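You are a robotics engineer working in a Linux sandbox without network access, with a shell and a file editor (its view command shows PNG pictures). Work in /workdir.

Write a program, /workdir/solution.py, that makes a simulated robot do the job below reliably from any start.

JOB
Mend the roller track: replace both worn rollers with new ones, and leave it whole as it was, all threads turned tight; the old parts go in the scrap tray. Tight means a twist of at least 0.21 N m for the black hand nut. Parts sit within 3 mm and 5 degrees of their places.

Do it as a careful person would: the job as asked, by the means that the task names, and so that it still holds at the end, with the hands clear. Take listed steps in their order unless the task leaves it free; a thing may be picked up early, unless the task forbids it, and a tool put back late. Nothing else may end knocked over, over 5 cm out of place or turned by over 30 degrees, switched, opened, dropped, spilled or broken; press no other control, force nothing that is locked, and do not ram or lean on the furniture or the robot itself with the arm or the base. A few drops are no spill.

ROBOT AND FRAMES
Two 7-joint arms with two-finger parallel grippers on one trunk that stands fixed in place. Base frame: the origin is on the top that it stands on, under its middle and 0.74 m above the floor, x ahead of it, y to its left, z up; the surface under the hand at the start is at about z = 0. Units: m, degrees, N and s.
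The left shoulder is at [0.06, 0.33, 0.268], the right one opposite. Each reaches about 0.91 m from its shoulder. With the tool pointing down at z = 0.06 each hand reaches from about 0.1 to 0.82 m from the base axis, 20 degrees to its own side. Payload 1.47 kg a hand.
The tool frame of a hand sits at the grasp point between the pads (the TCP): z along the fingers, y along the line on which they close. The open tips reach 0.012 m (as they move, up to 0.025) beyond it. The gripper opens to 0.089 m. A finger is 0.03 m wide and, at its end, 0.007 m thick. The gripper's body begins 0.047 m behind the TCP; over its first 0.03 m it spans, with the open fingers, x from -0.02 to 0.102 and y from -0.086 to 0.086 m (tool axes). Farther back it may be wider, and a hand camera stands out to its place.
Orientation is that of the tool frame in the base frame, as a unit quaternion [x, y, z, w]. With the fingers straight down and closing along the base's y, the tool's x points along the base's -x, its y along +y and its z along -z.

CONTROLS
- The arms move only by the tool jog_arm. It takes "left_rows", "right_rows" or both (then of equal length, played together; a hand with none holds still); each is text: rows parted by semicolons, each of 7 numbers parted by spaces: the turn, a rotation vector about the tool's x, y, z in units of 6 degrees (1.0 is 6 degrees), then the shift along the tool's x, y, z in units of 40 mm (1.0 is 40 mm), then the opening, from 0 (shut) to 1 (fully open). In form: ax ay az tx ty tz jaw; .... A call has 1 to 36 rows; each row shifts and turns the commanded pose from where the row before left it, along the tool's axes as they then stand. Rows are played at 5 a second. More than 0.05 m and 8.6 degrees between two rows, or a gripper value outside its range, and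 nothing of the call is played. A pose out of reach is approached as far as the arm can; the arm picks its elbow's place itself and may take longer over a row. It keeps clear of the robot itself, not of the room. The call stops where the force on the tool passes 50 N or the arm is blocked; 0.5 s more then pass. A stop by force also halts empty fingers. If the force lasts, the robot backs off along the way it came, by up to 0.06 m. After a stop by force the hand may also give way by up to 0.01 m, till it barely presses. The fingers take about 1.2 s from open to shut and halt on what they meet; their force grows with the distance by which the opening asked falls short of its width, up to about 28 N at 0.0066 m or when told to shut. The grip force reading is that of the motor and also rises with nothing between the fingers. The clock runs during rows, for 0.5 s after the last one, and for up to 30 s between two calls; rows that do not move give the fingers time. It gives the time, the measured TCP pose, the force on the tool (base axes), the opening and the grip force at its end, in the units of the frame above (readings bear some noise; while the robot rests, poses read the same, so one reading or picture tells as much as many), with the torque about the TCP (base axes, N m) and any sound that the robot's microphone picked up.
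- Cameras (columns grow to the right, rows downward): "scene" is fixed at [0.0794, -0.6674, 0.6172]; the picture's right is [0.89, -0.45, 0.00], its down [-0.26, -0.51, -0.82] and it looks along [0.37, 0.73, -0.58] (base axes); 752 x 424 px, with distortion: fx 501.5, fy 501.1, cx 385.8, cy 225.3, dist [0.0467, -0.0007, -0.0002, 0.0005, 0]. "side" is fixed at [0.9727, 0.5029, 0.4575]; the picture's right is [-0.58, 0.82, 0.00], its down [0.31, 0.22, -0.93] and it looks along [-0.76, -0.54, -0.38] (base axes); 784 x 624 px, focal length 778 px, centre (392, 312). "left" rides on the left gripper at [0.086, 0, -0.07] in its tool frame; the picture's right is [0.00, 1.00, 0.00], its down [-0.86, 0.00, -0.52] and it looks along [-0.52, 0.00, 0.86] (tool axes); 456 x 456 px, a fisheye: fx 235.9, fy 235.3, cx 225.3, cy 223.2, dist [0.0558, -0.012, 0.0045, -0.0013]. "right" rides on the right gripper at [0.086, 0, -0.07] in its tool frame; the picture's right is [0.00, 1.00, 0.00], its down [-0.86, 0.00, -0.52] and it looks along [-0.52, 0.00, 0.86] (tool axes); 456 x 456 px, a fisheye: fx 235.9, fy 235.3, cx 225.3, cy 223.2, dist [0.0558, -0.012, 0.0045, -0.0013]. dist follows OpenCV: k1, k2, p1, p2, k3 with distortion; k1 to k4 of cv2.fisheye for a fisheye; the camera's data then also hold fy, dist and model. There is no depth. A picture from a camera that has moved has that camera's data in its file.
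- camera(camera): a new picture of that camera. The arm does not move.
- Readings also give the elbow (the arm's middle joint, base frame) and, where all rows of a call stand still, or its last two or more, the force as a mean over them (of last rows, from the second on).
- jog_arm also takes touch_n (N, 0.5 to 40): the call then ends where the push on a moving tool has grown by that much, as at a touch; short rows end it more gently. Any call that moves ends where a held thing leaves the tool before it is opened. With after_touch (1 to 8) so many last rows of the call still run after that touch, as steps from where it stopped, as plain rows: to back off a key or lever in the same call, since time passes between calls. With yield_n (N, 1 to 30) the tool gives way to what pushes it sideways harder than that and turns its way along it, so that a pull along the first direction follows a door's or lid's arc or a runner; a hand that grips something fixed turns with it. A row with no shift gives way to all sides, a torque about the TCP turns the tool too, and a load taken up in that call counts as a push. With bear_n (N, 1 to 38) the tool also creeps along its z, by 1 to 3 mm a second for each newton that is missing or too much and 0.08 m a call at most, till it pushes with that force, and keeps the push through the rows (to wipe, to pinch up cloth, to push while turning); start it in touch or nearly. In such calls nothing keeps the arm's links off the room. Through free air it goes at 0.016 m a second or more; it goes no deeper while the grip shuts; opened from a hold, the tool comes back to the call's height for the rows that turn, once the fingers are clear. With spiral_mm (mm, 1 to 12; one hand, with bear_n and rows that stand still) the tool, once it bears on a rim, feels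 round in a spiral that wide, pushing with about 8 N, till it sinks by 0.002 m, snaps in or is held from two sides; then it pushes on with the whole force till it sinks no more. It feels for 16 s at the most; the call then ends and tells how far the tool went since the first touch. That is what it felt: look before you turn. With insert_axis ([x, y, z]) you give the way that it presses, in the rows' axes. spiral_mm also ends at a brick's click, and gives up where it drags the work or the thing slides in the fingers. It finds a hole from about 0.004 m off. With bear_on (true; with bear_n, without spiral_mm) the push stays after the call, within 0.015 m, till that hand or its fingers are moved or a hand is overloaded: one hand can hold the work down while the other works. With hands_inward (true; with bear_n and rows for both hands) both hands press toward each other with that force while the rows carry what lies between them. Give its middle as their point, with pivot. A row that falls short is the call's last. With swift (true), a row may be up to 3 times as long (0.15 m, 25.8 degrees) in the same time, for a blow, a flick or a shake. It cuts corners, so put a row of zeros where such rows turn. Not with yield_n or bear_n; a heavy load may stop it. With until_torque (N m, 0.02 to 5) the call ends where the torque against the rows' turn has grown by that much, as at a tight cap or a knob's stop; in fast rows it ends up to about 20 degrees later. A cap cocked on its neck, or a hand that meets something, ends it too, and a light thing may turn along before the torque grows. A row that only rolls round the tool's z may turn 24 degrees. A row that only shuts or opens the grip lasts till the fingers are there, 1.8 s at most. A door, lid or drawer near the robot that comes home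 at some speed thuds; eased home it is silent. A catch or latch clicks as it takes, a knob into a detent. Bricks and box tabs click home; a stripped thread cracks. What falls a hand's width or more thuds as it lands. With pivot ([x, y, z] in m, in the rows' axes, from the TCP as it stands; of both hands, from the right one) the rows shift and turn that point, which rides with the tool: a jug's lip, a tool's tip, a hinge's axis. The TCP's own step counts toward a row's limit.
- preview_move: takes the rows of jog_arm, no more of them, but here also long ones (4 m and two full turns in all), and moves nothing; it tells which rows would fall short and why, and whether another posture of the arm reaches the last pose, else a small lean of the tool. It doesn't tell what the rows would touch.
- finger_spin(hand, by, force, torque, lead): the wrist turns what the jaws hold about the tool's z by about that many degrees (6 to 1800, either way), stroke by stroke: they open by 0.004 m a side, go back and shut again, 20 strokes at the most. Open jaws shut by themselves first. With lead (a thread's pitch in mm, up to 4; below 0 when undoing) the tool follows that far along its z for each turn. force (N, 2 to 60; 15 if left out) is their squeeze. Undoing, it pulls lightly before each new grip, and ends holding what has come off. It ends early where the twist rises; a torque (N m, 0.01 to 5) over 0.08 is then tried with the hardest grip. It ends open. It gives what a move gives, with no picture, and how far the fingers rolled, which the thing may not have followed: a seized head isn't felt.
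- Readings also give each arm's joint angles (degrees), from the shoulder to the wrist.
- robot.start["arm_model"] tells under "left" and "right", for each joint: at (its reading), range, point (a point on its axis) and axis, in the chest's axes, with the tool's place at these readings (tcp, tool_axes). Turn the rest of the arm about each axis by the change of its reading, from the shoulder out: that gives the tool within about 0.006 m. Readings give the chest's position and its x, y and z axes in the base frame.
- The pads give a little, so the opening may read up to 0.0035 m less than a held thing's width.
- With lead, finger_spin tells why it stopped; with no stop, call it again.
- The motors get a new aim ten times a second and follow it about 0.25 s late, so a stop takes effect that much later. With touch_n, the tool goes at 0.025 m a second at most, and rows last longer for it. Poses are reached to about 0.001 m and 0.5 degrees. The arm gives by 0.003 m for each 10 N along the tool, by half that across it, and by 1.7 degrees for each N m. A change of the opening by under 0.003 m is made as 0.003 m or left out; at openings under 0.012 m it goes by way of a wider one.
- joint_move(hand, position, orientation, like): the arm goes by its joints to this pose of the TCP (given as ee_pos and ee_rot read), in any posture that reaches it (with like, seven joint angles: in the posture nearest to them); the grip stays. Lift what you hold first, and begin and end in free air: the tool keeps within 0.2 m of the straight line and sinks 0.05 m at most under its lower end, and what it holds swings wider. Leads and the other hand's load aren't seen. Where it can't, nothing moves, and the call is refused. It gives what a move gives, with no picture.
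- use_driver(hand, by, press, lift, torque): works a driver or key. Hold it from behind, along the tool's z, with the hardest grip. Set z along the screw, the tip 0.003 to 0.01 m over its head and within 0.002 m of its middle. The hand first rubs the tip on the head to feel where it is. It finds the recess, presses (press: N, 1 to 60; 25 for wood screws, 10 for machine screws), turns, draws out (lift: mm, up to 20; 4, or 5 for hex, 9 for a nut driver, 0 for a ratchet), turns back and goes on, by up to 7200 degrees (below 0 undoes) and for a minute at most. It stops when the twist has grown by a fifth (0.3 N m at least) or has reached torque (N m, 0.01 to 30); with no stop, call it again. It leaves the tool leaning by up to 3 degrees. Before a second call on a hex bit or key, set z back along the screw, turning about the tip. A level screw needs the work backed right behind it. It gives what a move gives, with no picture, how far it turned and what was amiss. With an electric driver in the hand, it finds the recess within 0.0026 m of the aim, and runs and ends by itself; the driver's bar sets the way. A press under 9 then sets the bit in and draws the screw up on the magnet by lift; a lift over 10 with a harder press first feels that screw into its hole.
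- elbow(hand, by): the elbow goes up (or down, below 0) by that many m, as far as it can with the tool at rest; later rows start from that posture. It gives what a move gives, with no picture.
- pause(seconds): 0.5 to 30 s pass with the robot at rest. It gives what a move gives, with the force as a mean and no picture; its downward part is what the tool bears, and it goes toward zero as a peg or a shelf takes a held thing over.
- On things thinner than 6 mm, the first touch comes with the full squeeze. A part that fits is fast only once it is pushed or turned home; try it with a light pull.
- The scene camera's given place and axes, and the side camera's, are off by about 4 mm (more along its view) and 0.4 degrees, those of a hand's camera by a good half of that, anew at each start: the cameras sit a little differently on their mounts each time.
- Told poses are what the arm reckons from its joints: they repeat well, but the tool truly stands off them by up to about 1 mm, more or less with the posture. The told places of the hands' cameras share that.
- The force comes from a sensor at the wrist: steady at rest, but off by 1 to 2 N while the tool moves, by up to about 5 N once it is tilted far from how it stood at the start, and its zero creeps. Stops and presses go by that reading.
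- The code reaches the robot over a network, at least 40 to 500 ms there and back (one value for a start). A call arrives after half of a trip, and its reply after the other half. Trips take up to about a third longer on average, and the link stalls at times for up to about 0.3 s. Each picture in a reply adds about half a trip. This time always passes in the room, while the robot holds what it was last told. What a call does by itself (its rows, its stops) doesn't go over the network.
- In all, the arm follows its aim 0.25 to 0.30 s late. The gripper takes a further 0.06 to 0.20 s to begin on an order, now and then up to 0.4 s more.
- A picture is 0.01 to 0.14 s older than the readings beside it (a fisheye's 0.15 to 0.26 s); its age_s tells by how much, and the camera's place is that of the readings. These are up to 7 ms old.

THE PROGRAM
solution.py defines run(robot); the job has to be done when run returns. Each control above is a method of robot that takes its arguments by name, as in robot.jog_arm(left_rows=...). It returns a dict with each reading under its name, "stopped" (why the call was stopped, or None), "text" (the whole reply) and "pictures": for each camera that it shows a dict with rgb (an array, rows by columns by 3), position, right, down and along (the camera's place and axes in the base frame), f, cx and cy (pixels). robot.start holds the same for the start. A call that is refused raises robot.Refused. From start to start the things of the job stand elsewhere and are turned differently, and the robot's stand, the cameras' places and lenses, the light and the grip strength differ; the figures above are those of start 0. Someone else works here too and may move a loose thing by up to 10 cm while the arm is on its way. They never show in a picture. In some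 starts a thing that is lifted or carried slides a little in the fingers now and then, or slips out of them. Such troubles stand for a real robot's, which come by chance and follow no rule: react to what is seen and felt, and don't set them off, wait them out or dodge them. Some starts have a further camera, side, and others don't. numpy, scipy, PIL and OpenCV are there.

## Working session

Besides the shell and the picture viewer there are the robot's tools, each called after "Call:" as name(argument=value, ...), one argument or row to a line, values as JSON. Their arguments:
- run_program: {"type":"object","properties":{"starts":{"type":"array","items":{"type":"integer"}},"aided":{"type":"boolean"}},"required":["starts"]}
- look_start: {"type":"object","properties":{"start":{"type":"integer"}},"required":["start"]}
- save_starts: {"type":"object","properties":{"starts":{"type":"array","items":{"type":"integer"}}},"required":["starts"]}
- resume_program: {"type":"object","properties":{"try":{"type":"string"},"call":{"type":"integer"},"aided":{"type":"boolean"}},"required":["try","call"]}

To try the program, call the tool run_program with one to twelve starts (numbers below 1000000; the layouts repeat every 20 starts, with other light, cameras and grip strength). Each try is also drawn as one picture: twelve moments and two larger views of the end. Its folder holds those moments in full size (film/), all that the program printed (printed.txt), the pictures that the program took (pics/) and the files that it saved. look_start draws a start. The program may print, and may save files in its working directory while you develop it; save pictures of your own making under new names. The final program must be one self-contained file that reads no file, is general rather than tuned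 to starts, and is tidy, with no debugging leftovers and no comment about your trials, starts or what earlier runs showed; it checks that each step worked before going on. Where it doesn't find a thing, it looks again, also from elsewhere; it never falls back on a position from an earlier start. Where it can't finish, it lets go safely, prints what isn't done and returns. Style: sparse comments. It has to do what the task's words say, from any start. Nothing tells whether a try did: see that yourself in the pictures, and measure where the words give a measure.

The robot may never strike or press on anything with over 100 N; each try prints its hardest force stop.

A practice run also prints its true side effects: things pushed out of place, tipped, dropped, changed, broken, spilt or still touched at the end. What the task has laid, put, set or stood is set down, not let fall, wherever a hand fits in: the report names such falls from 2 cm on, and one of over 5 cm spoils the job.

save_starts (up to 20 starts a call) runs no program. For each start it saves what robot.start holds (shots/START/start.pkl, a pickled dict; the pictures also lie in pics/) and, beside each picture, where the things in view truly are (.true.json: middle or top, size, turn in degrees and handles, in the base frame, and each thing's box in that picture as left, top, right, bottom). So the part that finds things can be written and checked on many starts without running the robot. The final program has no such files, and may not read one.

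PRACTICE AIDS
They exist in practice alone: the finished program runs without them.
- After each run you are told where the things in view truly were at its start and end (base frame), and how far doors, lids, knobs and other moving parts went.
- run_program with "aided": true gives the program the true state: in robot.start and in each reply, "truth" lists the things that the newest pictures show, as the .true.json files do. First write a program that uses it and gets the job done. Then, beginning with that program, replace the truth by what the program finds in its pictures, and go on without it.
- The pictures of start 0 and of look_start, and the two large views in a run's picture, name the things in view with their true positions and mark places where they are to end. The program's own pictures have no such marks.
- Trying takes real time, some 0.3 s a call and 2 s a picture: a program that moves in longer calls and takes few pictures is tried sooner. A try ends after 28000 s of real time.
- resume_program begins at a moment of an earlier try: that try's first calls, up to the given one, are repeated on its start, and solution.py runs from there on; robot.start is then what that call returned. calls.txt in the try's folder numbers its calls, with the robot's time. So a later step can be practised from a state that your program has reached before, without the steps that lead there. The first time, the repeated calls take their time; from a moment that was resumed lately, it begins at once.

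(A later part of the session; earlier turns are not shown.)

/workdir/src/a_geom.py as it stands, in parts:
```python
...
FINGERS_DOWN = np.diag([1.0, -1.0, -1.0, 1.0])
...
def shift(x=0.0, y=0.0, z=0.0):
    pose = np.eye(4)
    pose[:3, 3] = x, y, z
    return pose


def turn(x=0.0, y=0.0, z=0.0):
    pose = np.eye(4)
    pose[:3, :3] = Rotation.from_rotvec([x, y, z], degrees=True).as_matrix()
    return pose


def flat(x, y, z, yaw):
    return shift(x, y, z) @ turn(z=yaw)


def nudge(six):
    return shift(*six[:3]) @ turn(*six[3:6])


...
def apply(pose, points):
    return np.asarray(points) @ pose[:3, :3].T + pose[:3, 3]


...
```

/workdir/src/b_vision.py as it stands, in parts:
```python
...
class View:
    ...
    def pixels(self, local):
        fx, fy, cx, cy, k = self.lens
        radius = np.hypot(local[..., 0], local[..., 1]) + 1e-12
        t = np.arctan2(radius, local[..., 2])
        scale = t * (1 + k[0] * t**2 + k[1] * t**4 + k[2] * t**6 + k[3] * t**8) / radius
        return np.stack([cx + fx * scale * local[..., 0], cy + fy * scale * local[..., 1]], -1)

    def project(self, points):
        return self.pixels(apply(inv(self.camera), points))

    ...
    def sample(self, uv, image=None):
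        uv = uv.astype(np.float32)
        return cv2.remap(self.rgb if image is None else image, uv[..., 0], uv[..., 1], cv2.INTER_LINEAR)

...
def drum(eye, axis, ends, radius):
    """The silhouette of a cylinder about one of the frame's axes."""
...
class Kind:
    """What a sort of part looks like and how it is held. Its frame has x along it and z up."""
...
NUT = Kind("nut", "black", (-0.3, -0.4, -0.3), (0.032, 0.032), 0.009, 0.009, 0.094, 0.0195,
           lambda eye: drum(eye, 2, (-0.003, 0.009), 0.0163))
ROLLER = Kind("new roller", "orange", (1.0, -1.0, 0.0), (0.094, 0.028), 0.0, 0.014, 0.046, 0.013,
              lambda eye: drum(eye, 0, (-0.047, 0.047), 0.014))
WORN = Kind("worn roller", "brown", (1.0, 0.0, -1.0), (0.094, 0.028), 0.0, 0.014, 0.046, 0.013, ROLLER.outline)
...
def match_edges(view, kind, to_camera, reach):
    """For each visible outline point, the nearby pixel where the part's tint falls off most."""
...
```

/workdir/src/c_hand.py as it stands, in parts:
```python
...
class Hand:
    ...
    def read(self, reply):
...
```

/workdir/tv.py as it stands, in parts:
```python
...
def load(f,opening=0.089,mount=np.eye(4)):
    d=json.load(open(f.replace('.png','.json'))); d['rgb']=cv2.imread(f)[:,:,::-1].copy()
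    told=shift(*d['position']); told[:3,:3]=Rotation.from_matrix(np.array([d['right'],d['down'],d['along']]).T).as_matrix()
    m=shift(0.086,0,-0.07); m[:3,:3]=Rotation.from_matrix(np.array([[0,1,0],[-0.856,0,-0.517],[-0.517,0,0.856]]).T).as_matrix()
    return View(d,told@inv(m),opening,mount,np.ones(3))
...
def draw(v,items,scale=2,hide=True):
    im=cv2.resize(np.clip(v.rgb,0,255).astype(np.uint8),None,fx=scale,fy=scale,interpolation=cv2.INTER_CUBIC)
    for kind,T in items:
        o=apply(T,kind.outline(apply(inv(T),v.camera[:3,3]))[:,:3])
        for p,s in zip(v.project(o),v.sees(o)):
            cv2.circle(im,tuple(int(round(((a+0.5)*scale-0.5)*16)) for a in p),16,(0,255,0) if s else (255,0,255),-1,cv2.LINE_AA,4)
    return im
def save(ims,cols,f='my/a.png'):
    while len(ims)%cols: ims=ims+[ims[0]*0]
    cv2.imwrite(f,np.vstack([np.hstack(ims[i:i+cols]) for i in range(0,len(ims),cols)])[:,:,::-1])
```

View /workdir/runs/008_start2/film.png

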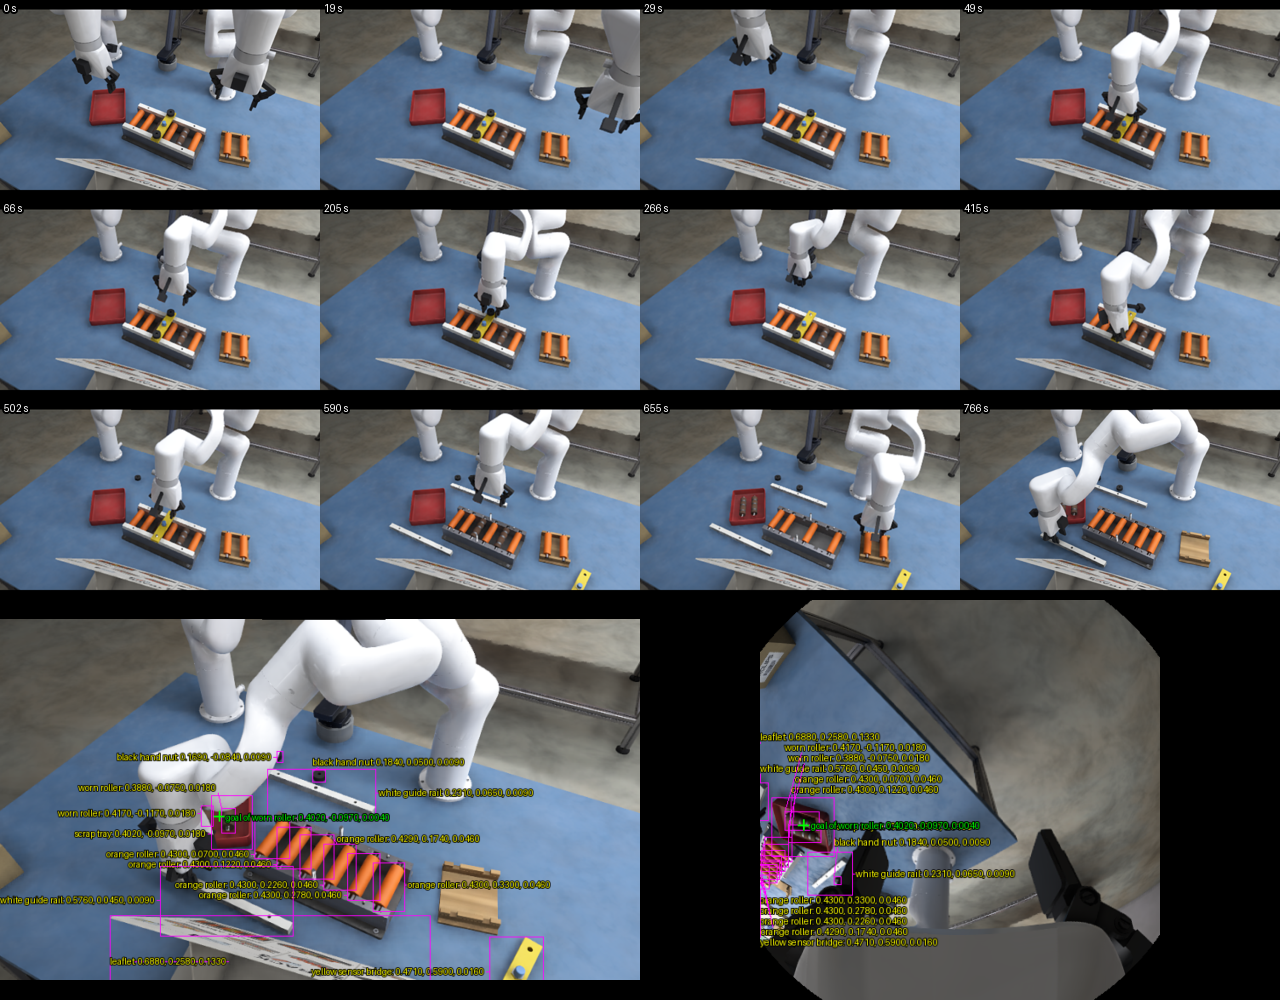

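```bash
cd /workdir && cat >> tv.py <<'EOF'
import re,glob
def pics(run):
    """call number -> (file, width), with the run's left mount"""
    L=open(f'runs/{run}/log.txt').read(); F=sorted(f for f in glob.glob(f'runs/{run}/pics/*.png') if '/000_' not in f)
    C=re.findall(r'^(\d+) \[\d+\] . camera .* w([\d.]+) g',L,flags=re.M); F=F[len(F)-len(C):]
    m=re.search(r'## calibrated <(.*?)>',L); mount=np.eye(4)
    if m: v=[float(a) for a in m.group(1).replace('|','').split()]; mount=flat(*np.array(v[:3])/1000,v[5])@turn(v[3],v[4],0)
    return lambda n,mt=None:[load(f,float(w),(mount if mt is None else mt) if 'left' in f else np.eye(4)) for (c,w),f in zip(C,F) if int(c)==n][0]
def crop(v,items,centre,half=70,scale=4):
    im=draw(v,items,scale); u,w=(v.project(np.array(centre))*scale).astype(int); h=int(half*scale)
    im=np.pad(im,((h,h),(h,h),(0,0))); return im[w:w+2*h,u:u+2*h]
EOF
grep -A2 camera runs/008_start2/log.txt | grep -v TRUE | grep -A1 camera | cut -c1-100 | grep -E -B1 'roller|nut' | grep -v '^--'
cat > t2.py <<'EOF'
from tv import *
g=pics('008_start2'); ims=[]
H=lambda v:v.tool@FINGERS_DOWN
for n,k,G in [(37,NUT,None),(49,NUT,shift(0.0002,0,-0.0201)),(178,ROLLER,flat(.3585,.4441,.025,13.9)),(188,ROLLER,shift(0,0,-0.0128)),(150,WORN,shift(0,0,-0.013))]:
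    try: v=g(n)
    except Exception as e: print(n,e); continue
    P=shift(.3708,.2,.094) if G is None else G if G[2,3]>0 else H(v)@G
    ims.append(crop(v,[(k,P)],P[:3,3],*((50,5) if k is NUT else (125,2))))
save(ims,3)
EOF
```

```text
36 [67] l camera  <351.2 199.7 168.4 | -0.1 -0.1 -0.2> F[0.1, 0.1, -0.1] M[-0.01, 0.03, -0.01] w0.08
## locate near nut <371.0 200.2 94.0 | 0.0 0.0 -0.0> <370.8 200.0 93.9 | 0.0 0.0 -0.0> 1.000 [[0.827
50 [266] l camera  <184.4 50.3 60.1 | 0.0 0.0 0.0> F[0.3, -0.5, -0.5] M[0.06, 0.06, 0.01] w0.0319 g2
## in hand near nut <0.2 0.0 -20.1 | 0.0 0.0 0.0> <-2.4 0.3 -20.9 | 0.0 1.5 0.0> 0.833
58 [278] l camera  <468.7 200.4 167.6 | 0.0 0.0 0.0> F[0.2, -0.5, -0.1] M[0.06, 0.03, 0.0] w0.0436 g
## locate far nut <489.0 200.2 94.0 | 0.0 0.0 -0.0> <489.0 200.0 93.8 | 0.0 0.0 -0.0> 0.929 [[0.861 
72 [489] l camera  <169.7 -84.5 59.0 | -0.2 0.2 -0.0> F[0.0, -0.5, -0.2] M[0.07, 0.0, 0.0] w0.0319 g
## in hand far nut <0.5 0.0 -19.6 | 0.0 0.0 0.0> <-1.7 0.3 -20.4 | -0.0 1.3 -0.0> 0.833
151 [612] l camera  <415.8 -117.2 60.3 | -0.1 0.1 33.6> F[0.4, -0.6, -1.3] M[0.07, 0.06, -0.01] w0.0
## in hand worn roller <-0.2 0.0 -13.0 | 0.0 0.0 0.0> <12.6 0.4 -6.1 | 0.0 1.6 0.0> 0.068
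169 [641] l camera  <386.2 -76.1 60.4 | -0.1 -0.2 33.4> F[-0.1, -0.7, -1.2] M[0.1, -0.01, 0.0] w0.02
## in hand worn roller <1.0 0.0 -13.4 | 0.0 0.0 0.0> <3.3 0.1 -11.5 | -0.0 0.9 0.0> 0.111
179 [656] l camera  <340.0 441.7 92.3 | 0.2 0.1 12.1> F[0.3, -0.5, -0.1] M[0.07, 0.04, 0.01] w0.0596
## locate new roller <360.0 446.0 25.0 | 0.0 0.0 12.0> <358.1 444.1 24.8 | 0.0 -0.1 13.9> 0.829 [[0.
190 [672] l camera  <430.2 173.5 98.2 | 0.0 0.0 -0.1> F[0.4, -0.6, -1.4] M[0.09, 0.06, 0.0] w0.0275 
## in hand new roller <-0.0 0.0 -12.8 | 0.0 0.0 0.0> <1.8 0.1 -11.9 | -0.0 0.3 -0.0> 0.695
203 [707] l camera  <324.9 498.5 92.8 | -0.2 0.1 12.0> F[0.2, -0.7, 0.0] M[0.08, 0.02, 0.0] w0.0596 
## locate new roller <344.0 502.0 25.0 | 0.0 0.0 12.0> <343.5 502.1 24.4 | 0.0 -0.0 13.9> 0.829 [[0.
214 [724] l camera  <430.5 277.9 98.3 | 0.0 0.0 -0.3> F[-0.1, -0.4, -1.4] M[0.05, -0.01, 0.0] w0.027
## in hand new roller <-0.0 0.0 -13.1 | 0.0 0.0 0.0> <3.3 0.5 -11.7 | -0.0 0.7 -0.2> 0.651
```

```bash
cd /workdir && sed -i 's/(37,NUT/(36,NUT/; s/(49,NUT/(50,NUT/; s/(178,ROLLER/(179,ROLLER/; s/(188,ROLLER/(190,ROLLER/; s/(150,WORN,shift(0,0,-0.013))/(151,WORN,shift(0,0,-0.013)),(169,WORN,shift(0,0,-0.013))/' t2.py && python3 t2.py
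```

```text
(no output)
```

View /workdir/my/a.png

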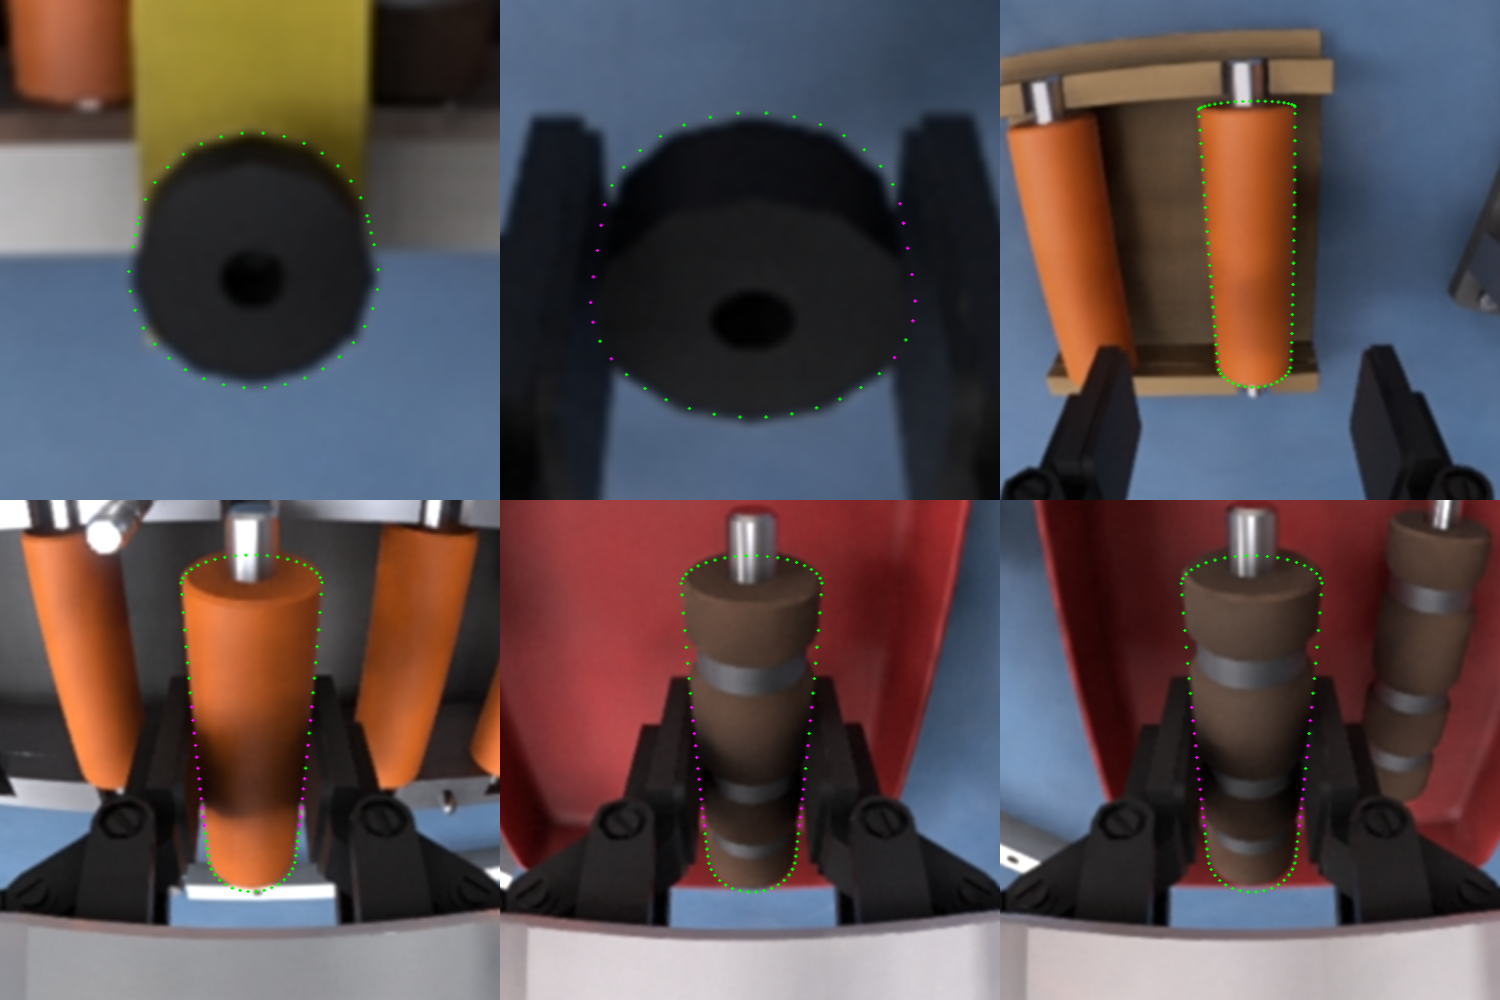

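```bash
cd /workdir && grep -E "camera|## (loc|in h)" runs/008_start6/log.txt | grep -B1 -E '##.*(nut|new)' | cut -c1-75 | grep -v '^--' | paste - - | cut -c1-150; cat > t3.py <<'EOF'
from tv import *
H=lambda v:v.tool@FINGERS_DOWN
def shapefit(sights,make,p0,spread,ps):
    p=np.array(p0); 
    k=Kind('x','x',sights[0][1].tint,None,0,0,0,0,None)
    x=np.zeros(len(p)+len(sights)*6+1)
    for it in range(4):
        k.outline=make(p0+x[:len(p)]*ps)
        poses=lambda x:[inv(v.camera)@G@nudge(x[len(p)+6*i:len(p)+6*i+6]*spread) for i,(v,_,G) in enumerate(sights)]
        M=[]
        for (v,_,G),T in zip(sights,poses(x)):
            eye=inv(T)[:3,3]; o=k.outline(eye)[:,:3]; pts,uv,nr,_=match_edges(v,k,T,3)
            M.append((eye,[np.argmin(norm(o-q,axis=1)) for q in pts],uv,nr,o))
        def res(x):
            r=[]
            for (v,_,G),T,(eye,idx,uv,nr,o0) in zip(sights,poses(x),M):
                o=make(p0+x[:len(p)]*ps)(eye)[:,:3]
                if len(o)!=len(o0): o=o[[np.argmin(norm(o-q,axis=1)) for q in o0]]
                r.append(((v.pixels(apply(T,o[idx]))-uv)*nr).sum(1)+x[-1]*0.15)
            return np.r_[np.concatenate(r),x*0.5]
        R=least_squares(res,x,loss='cauchy',f_scale=0.5,diff_step=None); x=R.x
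    print('shape',(p0+x[:len(p)]*ps)*1000,'bias',x[-1]*.15,'rms',np.median(np.abs(R.fun)))
    print((x[len(p):-1].reshape(-1,6)*spread*[1000,1000,1000,1,1,1]))
g=pics('008_start2'); g6=pics('008_start6')
S=[(g(36),NUT,shift(.371,.2,.094)),(g(58),NUT,shift(.489,.2,.094)),(g6(37),NUT,shift(.271,.0496,.094))]
for v,z in((g(50),-.0201),(g(72),-.0196),(g6(51),-.0195),(g6(73),-.0198)): S.append((v,NUT,H(v)@shift(z=z)))
shapefit(S,lambda p:(lambda eye:drum(eye,2,(p[0],p[1]),p[2])),np.array([-0.003,0.009,0.016]),np.array([.0007,.0007,.0003,0,0,0]),np.array([.003,.0002,.001]))
S=[]
for v,z in((g(190),-.0128),(g(214),-.0131),(g6(194),-.0134),(g6(218),-.013)): S.append((v,ROLLER,H(v)@shift(z=z)))
shapefit(S,lambda p:(lambda eye:drum(eye,0,(-p[0],p[0]),p[1])),np.array([0.047,0.014]),np.array([.002,.0007,.0003,0,0.2,0.5]),np.array([.002,.001]))
EOF
python3 t3.py
```

```text
37 [64] l camera  <250.7 49.4 169.2 | -0.0 0.1 -0.3> F[0.2, -0.1, 0.0] M[0.	## locate near nut <270.7 49.7 94.0 | 0.0 0.0 -0.2> <270.9 49.6 93.8 | 0.0
51 [268] l camera  <440.6 334.2 58.8 | 0.1 -0.2 -0.0> F[0.2, 0.3, -0.3] M[-	## in hand near nut <-0.3 0.0 -19.5 | 0.0 0.0 0.0> <-1.6 -0.5 -22.4 | 0.0 
59 [279] l camera  <368.8 50.0 169.6 | -0.2 0.1 -0.0> F[0.1, 0.2, -0.1] M[-	## locate far nut <388.7 49.2 94.0 | 0.0 0.0 -0.2> <388.9 49.5 93.8 | 0.0 
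73 [485] l camera  <333.9 469.5 59.1 | 0.0 0.1 0.0> F[0.0, 0.2, -0.2] M[-0.	## in hand far nut <-0.1 0.0 -19.8 | 0.0 0.0 0.0> <-2.3 -0.6 -22.8 | 0.0 1
185 [651] l camera  <222.5 354.6 92.9 | 0.1 -0.2 11.7> F[0.1, -0.1, -0.2] M	## locate new roller <242.0 358.0 25.0 | 0.0 0.0 12.0> <241.8 359.6 25.1 |
196 [667] l camera  <329.7 24.1 98.3 | -0.1 -0.0 -0.1> F[0.1, 0.0, -1.3] M[	## in hand new roller <0.5 0.0 -13.4 | 0.0 0.0 0.0> <3.5 -0.4 -12.3 | -0.0
211 [687] l camera  <235.7 297.2 93.2 | -0.0 -0.1 11.9> F[0.0, 0.1, 0.1] M[	## locate new roller <256.0 302.0 25.0 | 0.0 0.0 12.0> <256.5 301.4 25.0 |
222 [701] l camera  <330.0 128.0 98.5 | -0.1 -0.1 -0.3> F[0.0, -0.1, -1.2] 	## in hand new roller <0.0 0.0 -13.0 | 0.0 0.0 0.0> <0.2 -0.3 -12.7 | 0.0 
shape [-4.19  9.06 15.53] bias -0.003068126707335594 rms 0.15073312070048372
[[-0.03  0.04  0.05  0.    0.    0.  ]
 [ 0.16  0.02  0.   -0.    0.    0.  ]
 [-0.54 -0.04 -0.89 -0.    0.   -0.  ]
 [-0.26  0.    0.65  0.   -0.    0.  ]
 [ 0.19 -0.05  0.49  0.    0.    0.  ]
 [ 0.03 -0.27 -2.01  0.   -0.    0.  ]
 [-1.01 -0.31 -2.05  0.    0.    0.  ]]Traceback (most recent call last):
  File "/workdir/t3.py", line 29, in <module>
    for v,z in((g(190),-.0128),(g(214),-.0131),(g6(194),-.0134),(g6(218),-.013)): S.append((v,ROLLER,H(v)@shift(z=z)))
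                                                ~~^^^^^
  File "/workdir/tv.py", line 27, in <lambda>
    return lambda n,mt=None:[load(f,float(w),(mount if mt is None else mt) if 'left' in f else np.eye(4)) for (c,w),f in zip(C,F) if int(c)==n][0]
                            ~~~~~~~~~~~~~~~~~~~~~~~~~~~~~~~~~~~~~~~~~~~~~~~~~~~~~~~~~~~~~~~~~~~~~~~~~~~~~~~~~~~~~~~~~~~~~~~~~~~~~~~~~~~~~~~~~~~^^^
IndexError: list index out of range
```

```bash
cd /workdir && for r in 2 6; do sed -n '/STEP undo the near/,/STEP undo the far/p' runs/008_start$r/log.txt | grep -v TRUE | grep -E 'finger|touch|##' | cut -c1-220;  sed -n '/STEP undo the far/,/STEP take off the br/p' runs/008_start$r/log.txt | grep -E 'touch' | cut -c1-120; done; sed -i 's/g6(194)/g6(196)/; s/g6(218)/g6(222)/' t3.py; python3 t3.py | tail -5
```

```text
## STEP undo the near nut at call 33 cpu 10.552
## locate near nut <371.0 200.2 94.0 | 0.0 0.0 -0.0> <370.8 200.0 93.9 | 0.0 0.0 -0.0> 1.000 [[0.827 0.373 0.200 0.000] [0.634 0.487 0.200 0.000] [0.499 0.457 0.170 0.000] [0.471 0.451 0.238 0.000] [0.465 0.451 0.272 0.0
39 [72] l jog_ar ft_rows=7,touch_n=5.0 <370.5 200.3 113.7 | -0.1 0.2 -0.2> F[0.3, -0.1, -0.2] M[0.01, 0.06, -0.01] w0.0499 g0 q[-17 153  14]  
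41 [141] l finger by=-1800,lead=-1.25,force=15,torque=0.8 <370.9 200.1 116.3 | 0.8 -0.3 -179.9> F[0.4, -0.2, 0.0] M[0.02, 0.07, 0.0] w0.048 g0 q[-29 151 176]  ['fingers rolled: -900.0', 'strokes: 6']
42 [205] l finger by=-1800,lead=-1.25,force=15,torque=0.8 <371.0 199.9 117.9 | 0.6 -0.0 -179.5> F[0.2, -0.2, -0.3] M[0.03, 0.04, -0.01] w0.0475 g0 q[-30 151 176]  ['fingers rolled: -720.0', 'strokes: 5']
43 [253] l finger by=-1800,lead=-1.25,force=15,torque=0.8 <370.4 199.7 124.6 | 0.0 0.3 -179.0> F[0.3, -0.5, -0.5] M[0.06, 0.06, 0.01] w0.0319 g28 q[-37 150 172] it has come off its thread and is still held ['fingers roll
## in hand near nut <0.2 0.0 -20.1 | 0.0 0.0 0.0> <-2.4 0.3 -20.9 | 0.0 1.5 0.0> 0.833
52 [270] l jog_ar ft_rows=11,touch_n=3.0 <184.8 50.1 27.5 | 0.0 0.0 0.0> F[0.0, -0.4, 0.0] M[0.05, 0.03, 0.0] w0.0319 g28 q[ -6 162  57] stopped in row 10 (left hand): TOUCH; the commanded pose now lies on the row's line
## STEP undo the far nut at call 54 cpu 10.919
61 [284] l jog_ar ft_rows=6,touch_n=5.0 <488.5 200.2 113.2 | 0.0 0.0 0.0> F[0.2, -0.5, -0.2] M[0.06, 0.04, 0.01] w0.0495
74 [493] l jog_ar ft_rows=10,touch_n=3.0 <169.3 -85.1 27.1 | 0.3 0.0 0.0> F[0.0, -0.4, 0.3] M[0.09, 0.0, 0.01] w0.0319 g
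## STEP undo the near nut at call 34 cpu 10.986
## locate near nut <270.7 49.7 94.0 | 0.0 0.0 -0.2> <270.9 49.6 93.8 | 0.0 0.0 -0.2> 1.000 [[0.873 0.273 0.050 0.000] [0.649 0.153 0.014 0.000] [0.597 0.387 0.050 0.000] [0.487 0.357 0.018 0.000] [0.439 0.353 0.122 0.000
40 [68] l jog_ar ft_rows=7,touch_n=5.0 <271.0 49.1 113.2 | 0.1 0.1 -0.3> F[0.1, 0.0, 0.2] M[-0.01, 0.01, 0.0] w0.05 g0 q[-12 150  52]  
42 [135] l finger by=-1800,lead=-1.25,force=15,torque=0.8 <271.0 50.1 116.1 | 0.5 -0.2 109.7> F[0.0, 0.0, 0.0] M[0.0, 0.0, 0.0] w0.0479 g0 q[-15 150 152]  ['fingers rolled: -830.0', 'strokes: 6']
43 [210] l finger by=-1800,lead=-1.25,force=15,torque=0.8 <270.6 50.2 120.3 | 0.7 0.1 149.3> F[0.2, 0.2, 0.2] M[-0.04, 0.04, 0.0] w0.0479 g0 q[-28 149 176]  ['fingers rolled: -940.0', 'strokes: 6']
44 [256] l finger by=-1800,lead=-1.25,force=15,torque=0.8 <271.1 50.1 126.6 | -0.2 0.2 149.7> F[0.1, 0.2, -0.3] M[-0.02, 0.01, -0.01] w0.0318 g28 q[-35 147 172] it has come off its thread and is still held ['fingers roll
## in hand near nut <-0.3 0.0 -19.5 | 0.0 0.0 0.0> <-1.6 -0.5 -22.4 | 0.0 0.9 0.0> 0.900
53 [272] l jog_ar ft_rows=11,touch_n=3.0 <440.7 334.2 29.0 | 0.1 -0.2 -0.0> F[0.0, 0.3, 0.3] M[-0.05, 0.0, 0.0] w0.0318 g28 q[  7 148  -1] stopped in row 9 (left hand): TOUCH; the commanded pose now lies on the row's lin
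## STEP undo the far nut at call 55 cpu 11.309
62 [283] l jog_ar ft_rows=7,touch_n=5.0 <389.1 50.0 113.4 | -0.2 0.1 -0.3> F[0.0, 0.3, 0.1] M[-0.05, 0.0, 0.0] w0.05 g0 
75 [488] l jog_ar ft_rows=10,touch_n=3.0 <334.6 469.2 29.1 | 0.0 0.1 0.0> F[0.1, 0.1, 0.5] M[-0.03, 0.02, 0.0] w0.0318 g
shape [48.36 13.97] bias -0.14812528825624202 rms 0.11283917177857725
[[ 2.74  0.04 -0.07  0.   -0.07 -0.1 ]
 [ 2.49  0.04  0.12 -0.   -0.05 -0.18]
 [ 3.43 -0.19 -0.06 -0.   -0.02 -0.18]
 [ 2.75 -0.22 -0.06 -0.   -0.03 -0.07]]
```

```bash
cd /workdir && cat > t4.py <<'EOF'
from tv import *
H=lambda v:v.tool@FINGERS_DOWN
g=pics('008_start2'); g6=pics('008_start6'); ims=[]
def ortho(v,T,z,xr=(-0.07,0.07),yr=(-0.025,0.025),s=0.0002):
    x,y=np.meshgrid(np.arange(*xr,s),np.arange(*yr,s)); P=apply(T,np.stack([x,y,x*0+z],-1))
    im=np.clip(v.sample(v.project(P))*1.3,0,255).astype(np.uint8)
    for t in(-0.061,-0.047,0.047,0.061): im[::6,int((t-xr[0])/s)]=(0,255,0)
    return im
T=flat(.43,.2,0,0)
for v,y,z in((g(25),.13,.046),(g(25),.13,.06),(g(33),-.078,.046),(g(33),-.078,.06)): ims.append(ortho(v,T@shift(0,y,0),z))
for v,z in((g(190),-.0128),(g(214),-.0131),(g6(196),-.0134),(g6(222),-.013)):
    ims+= [ortho(v,H(v),z+0.014),ortho(v,H(v),z-0.014)]
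save(ims,2)
EOF
python3 t4.py
```

```text
(no output)
```

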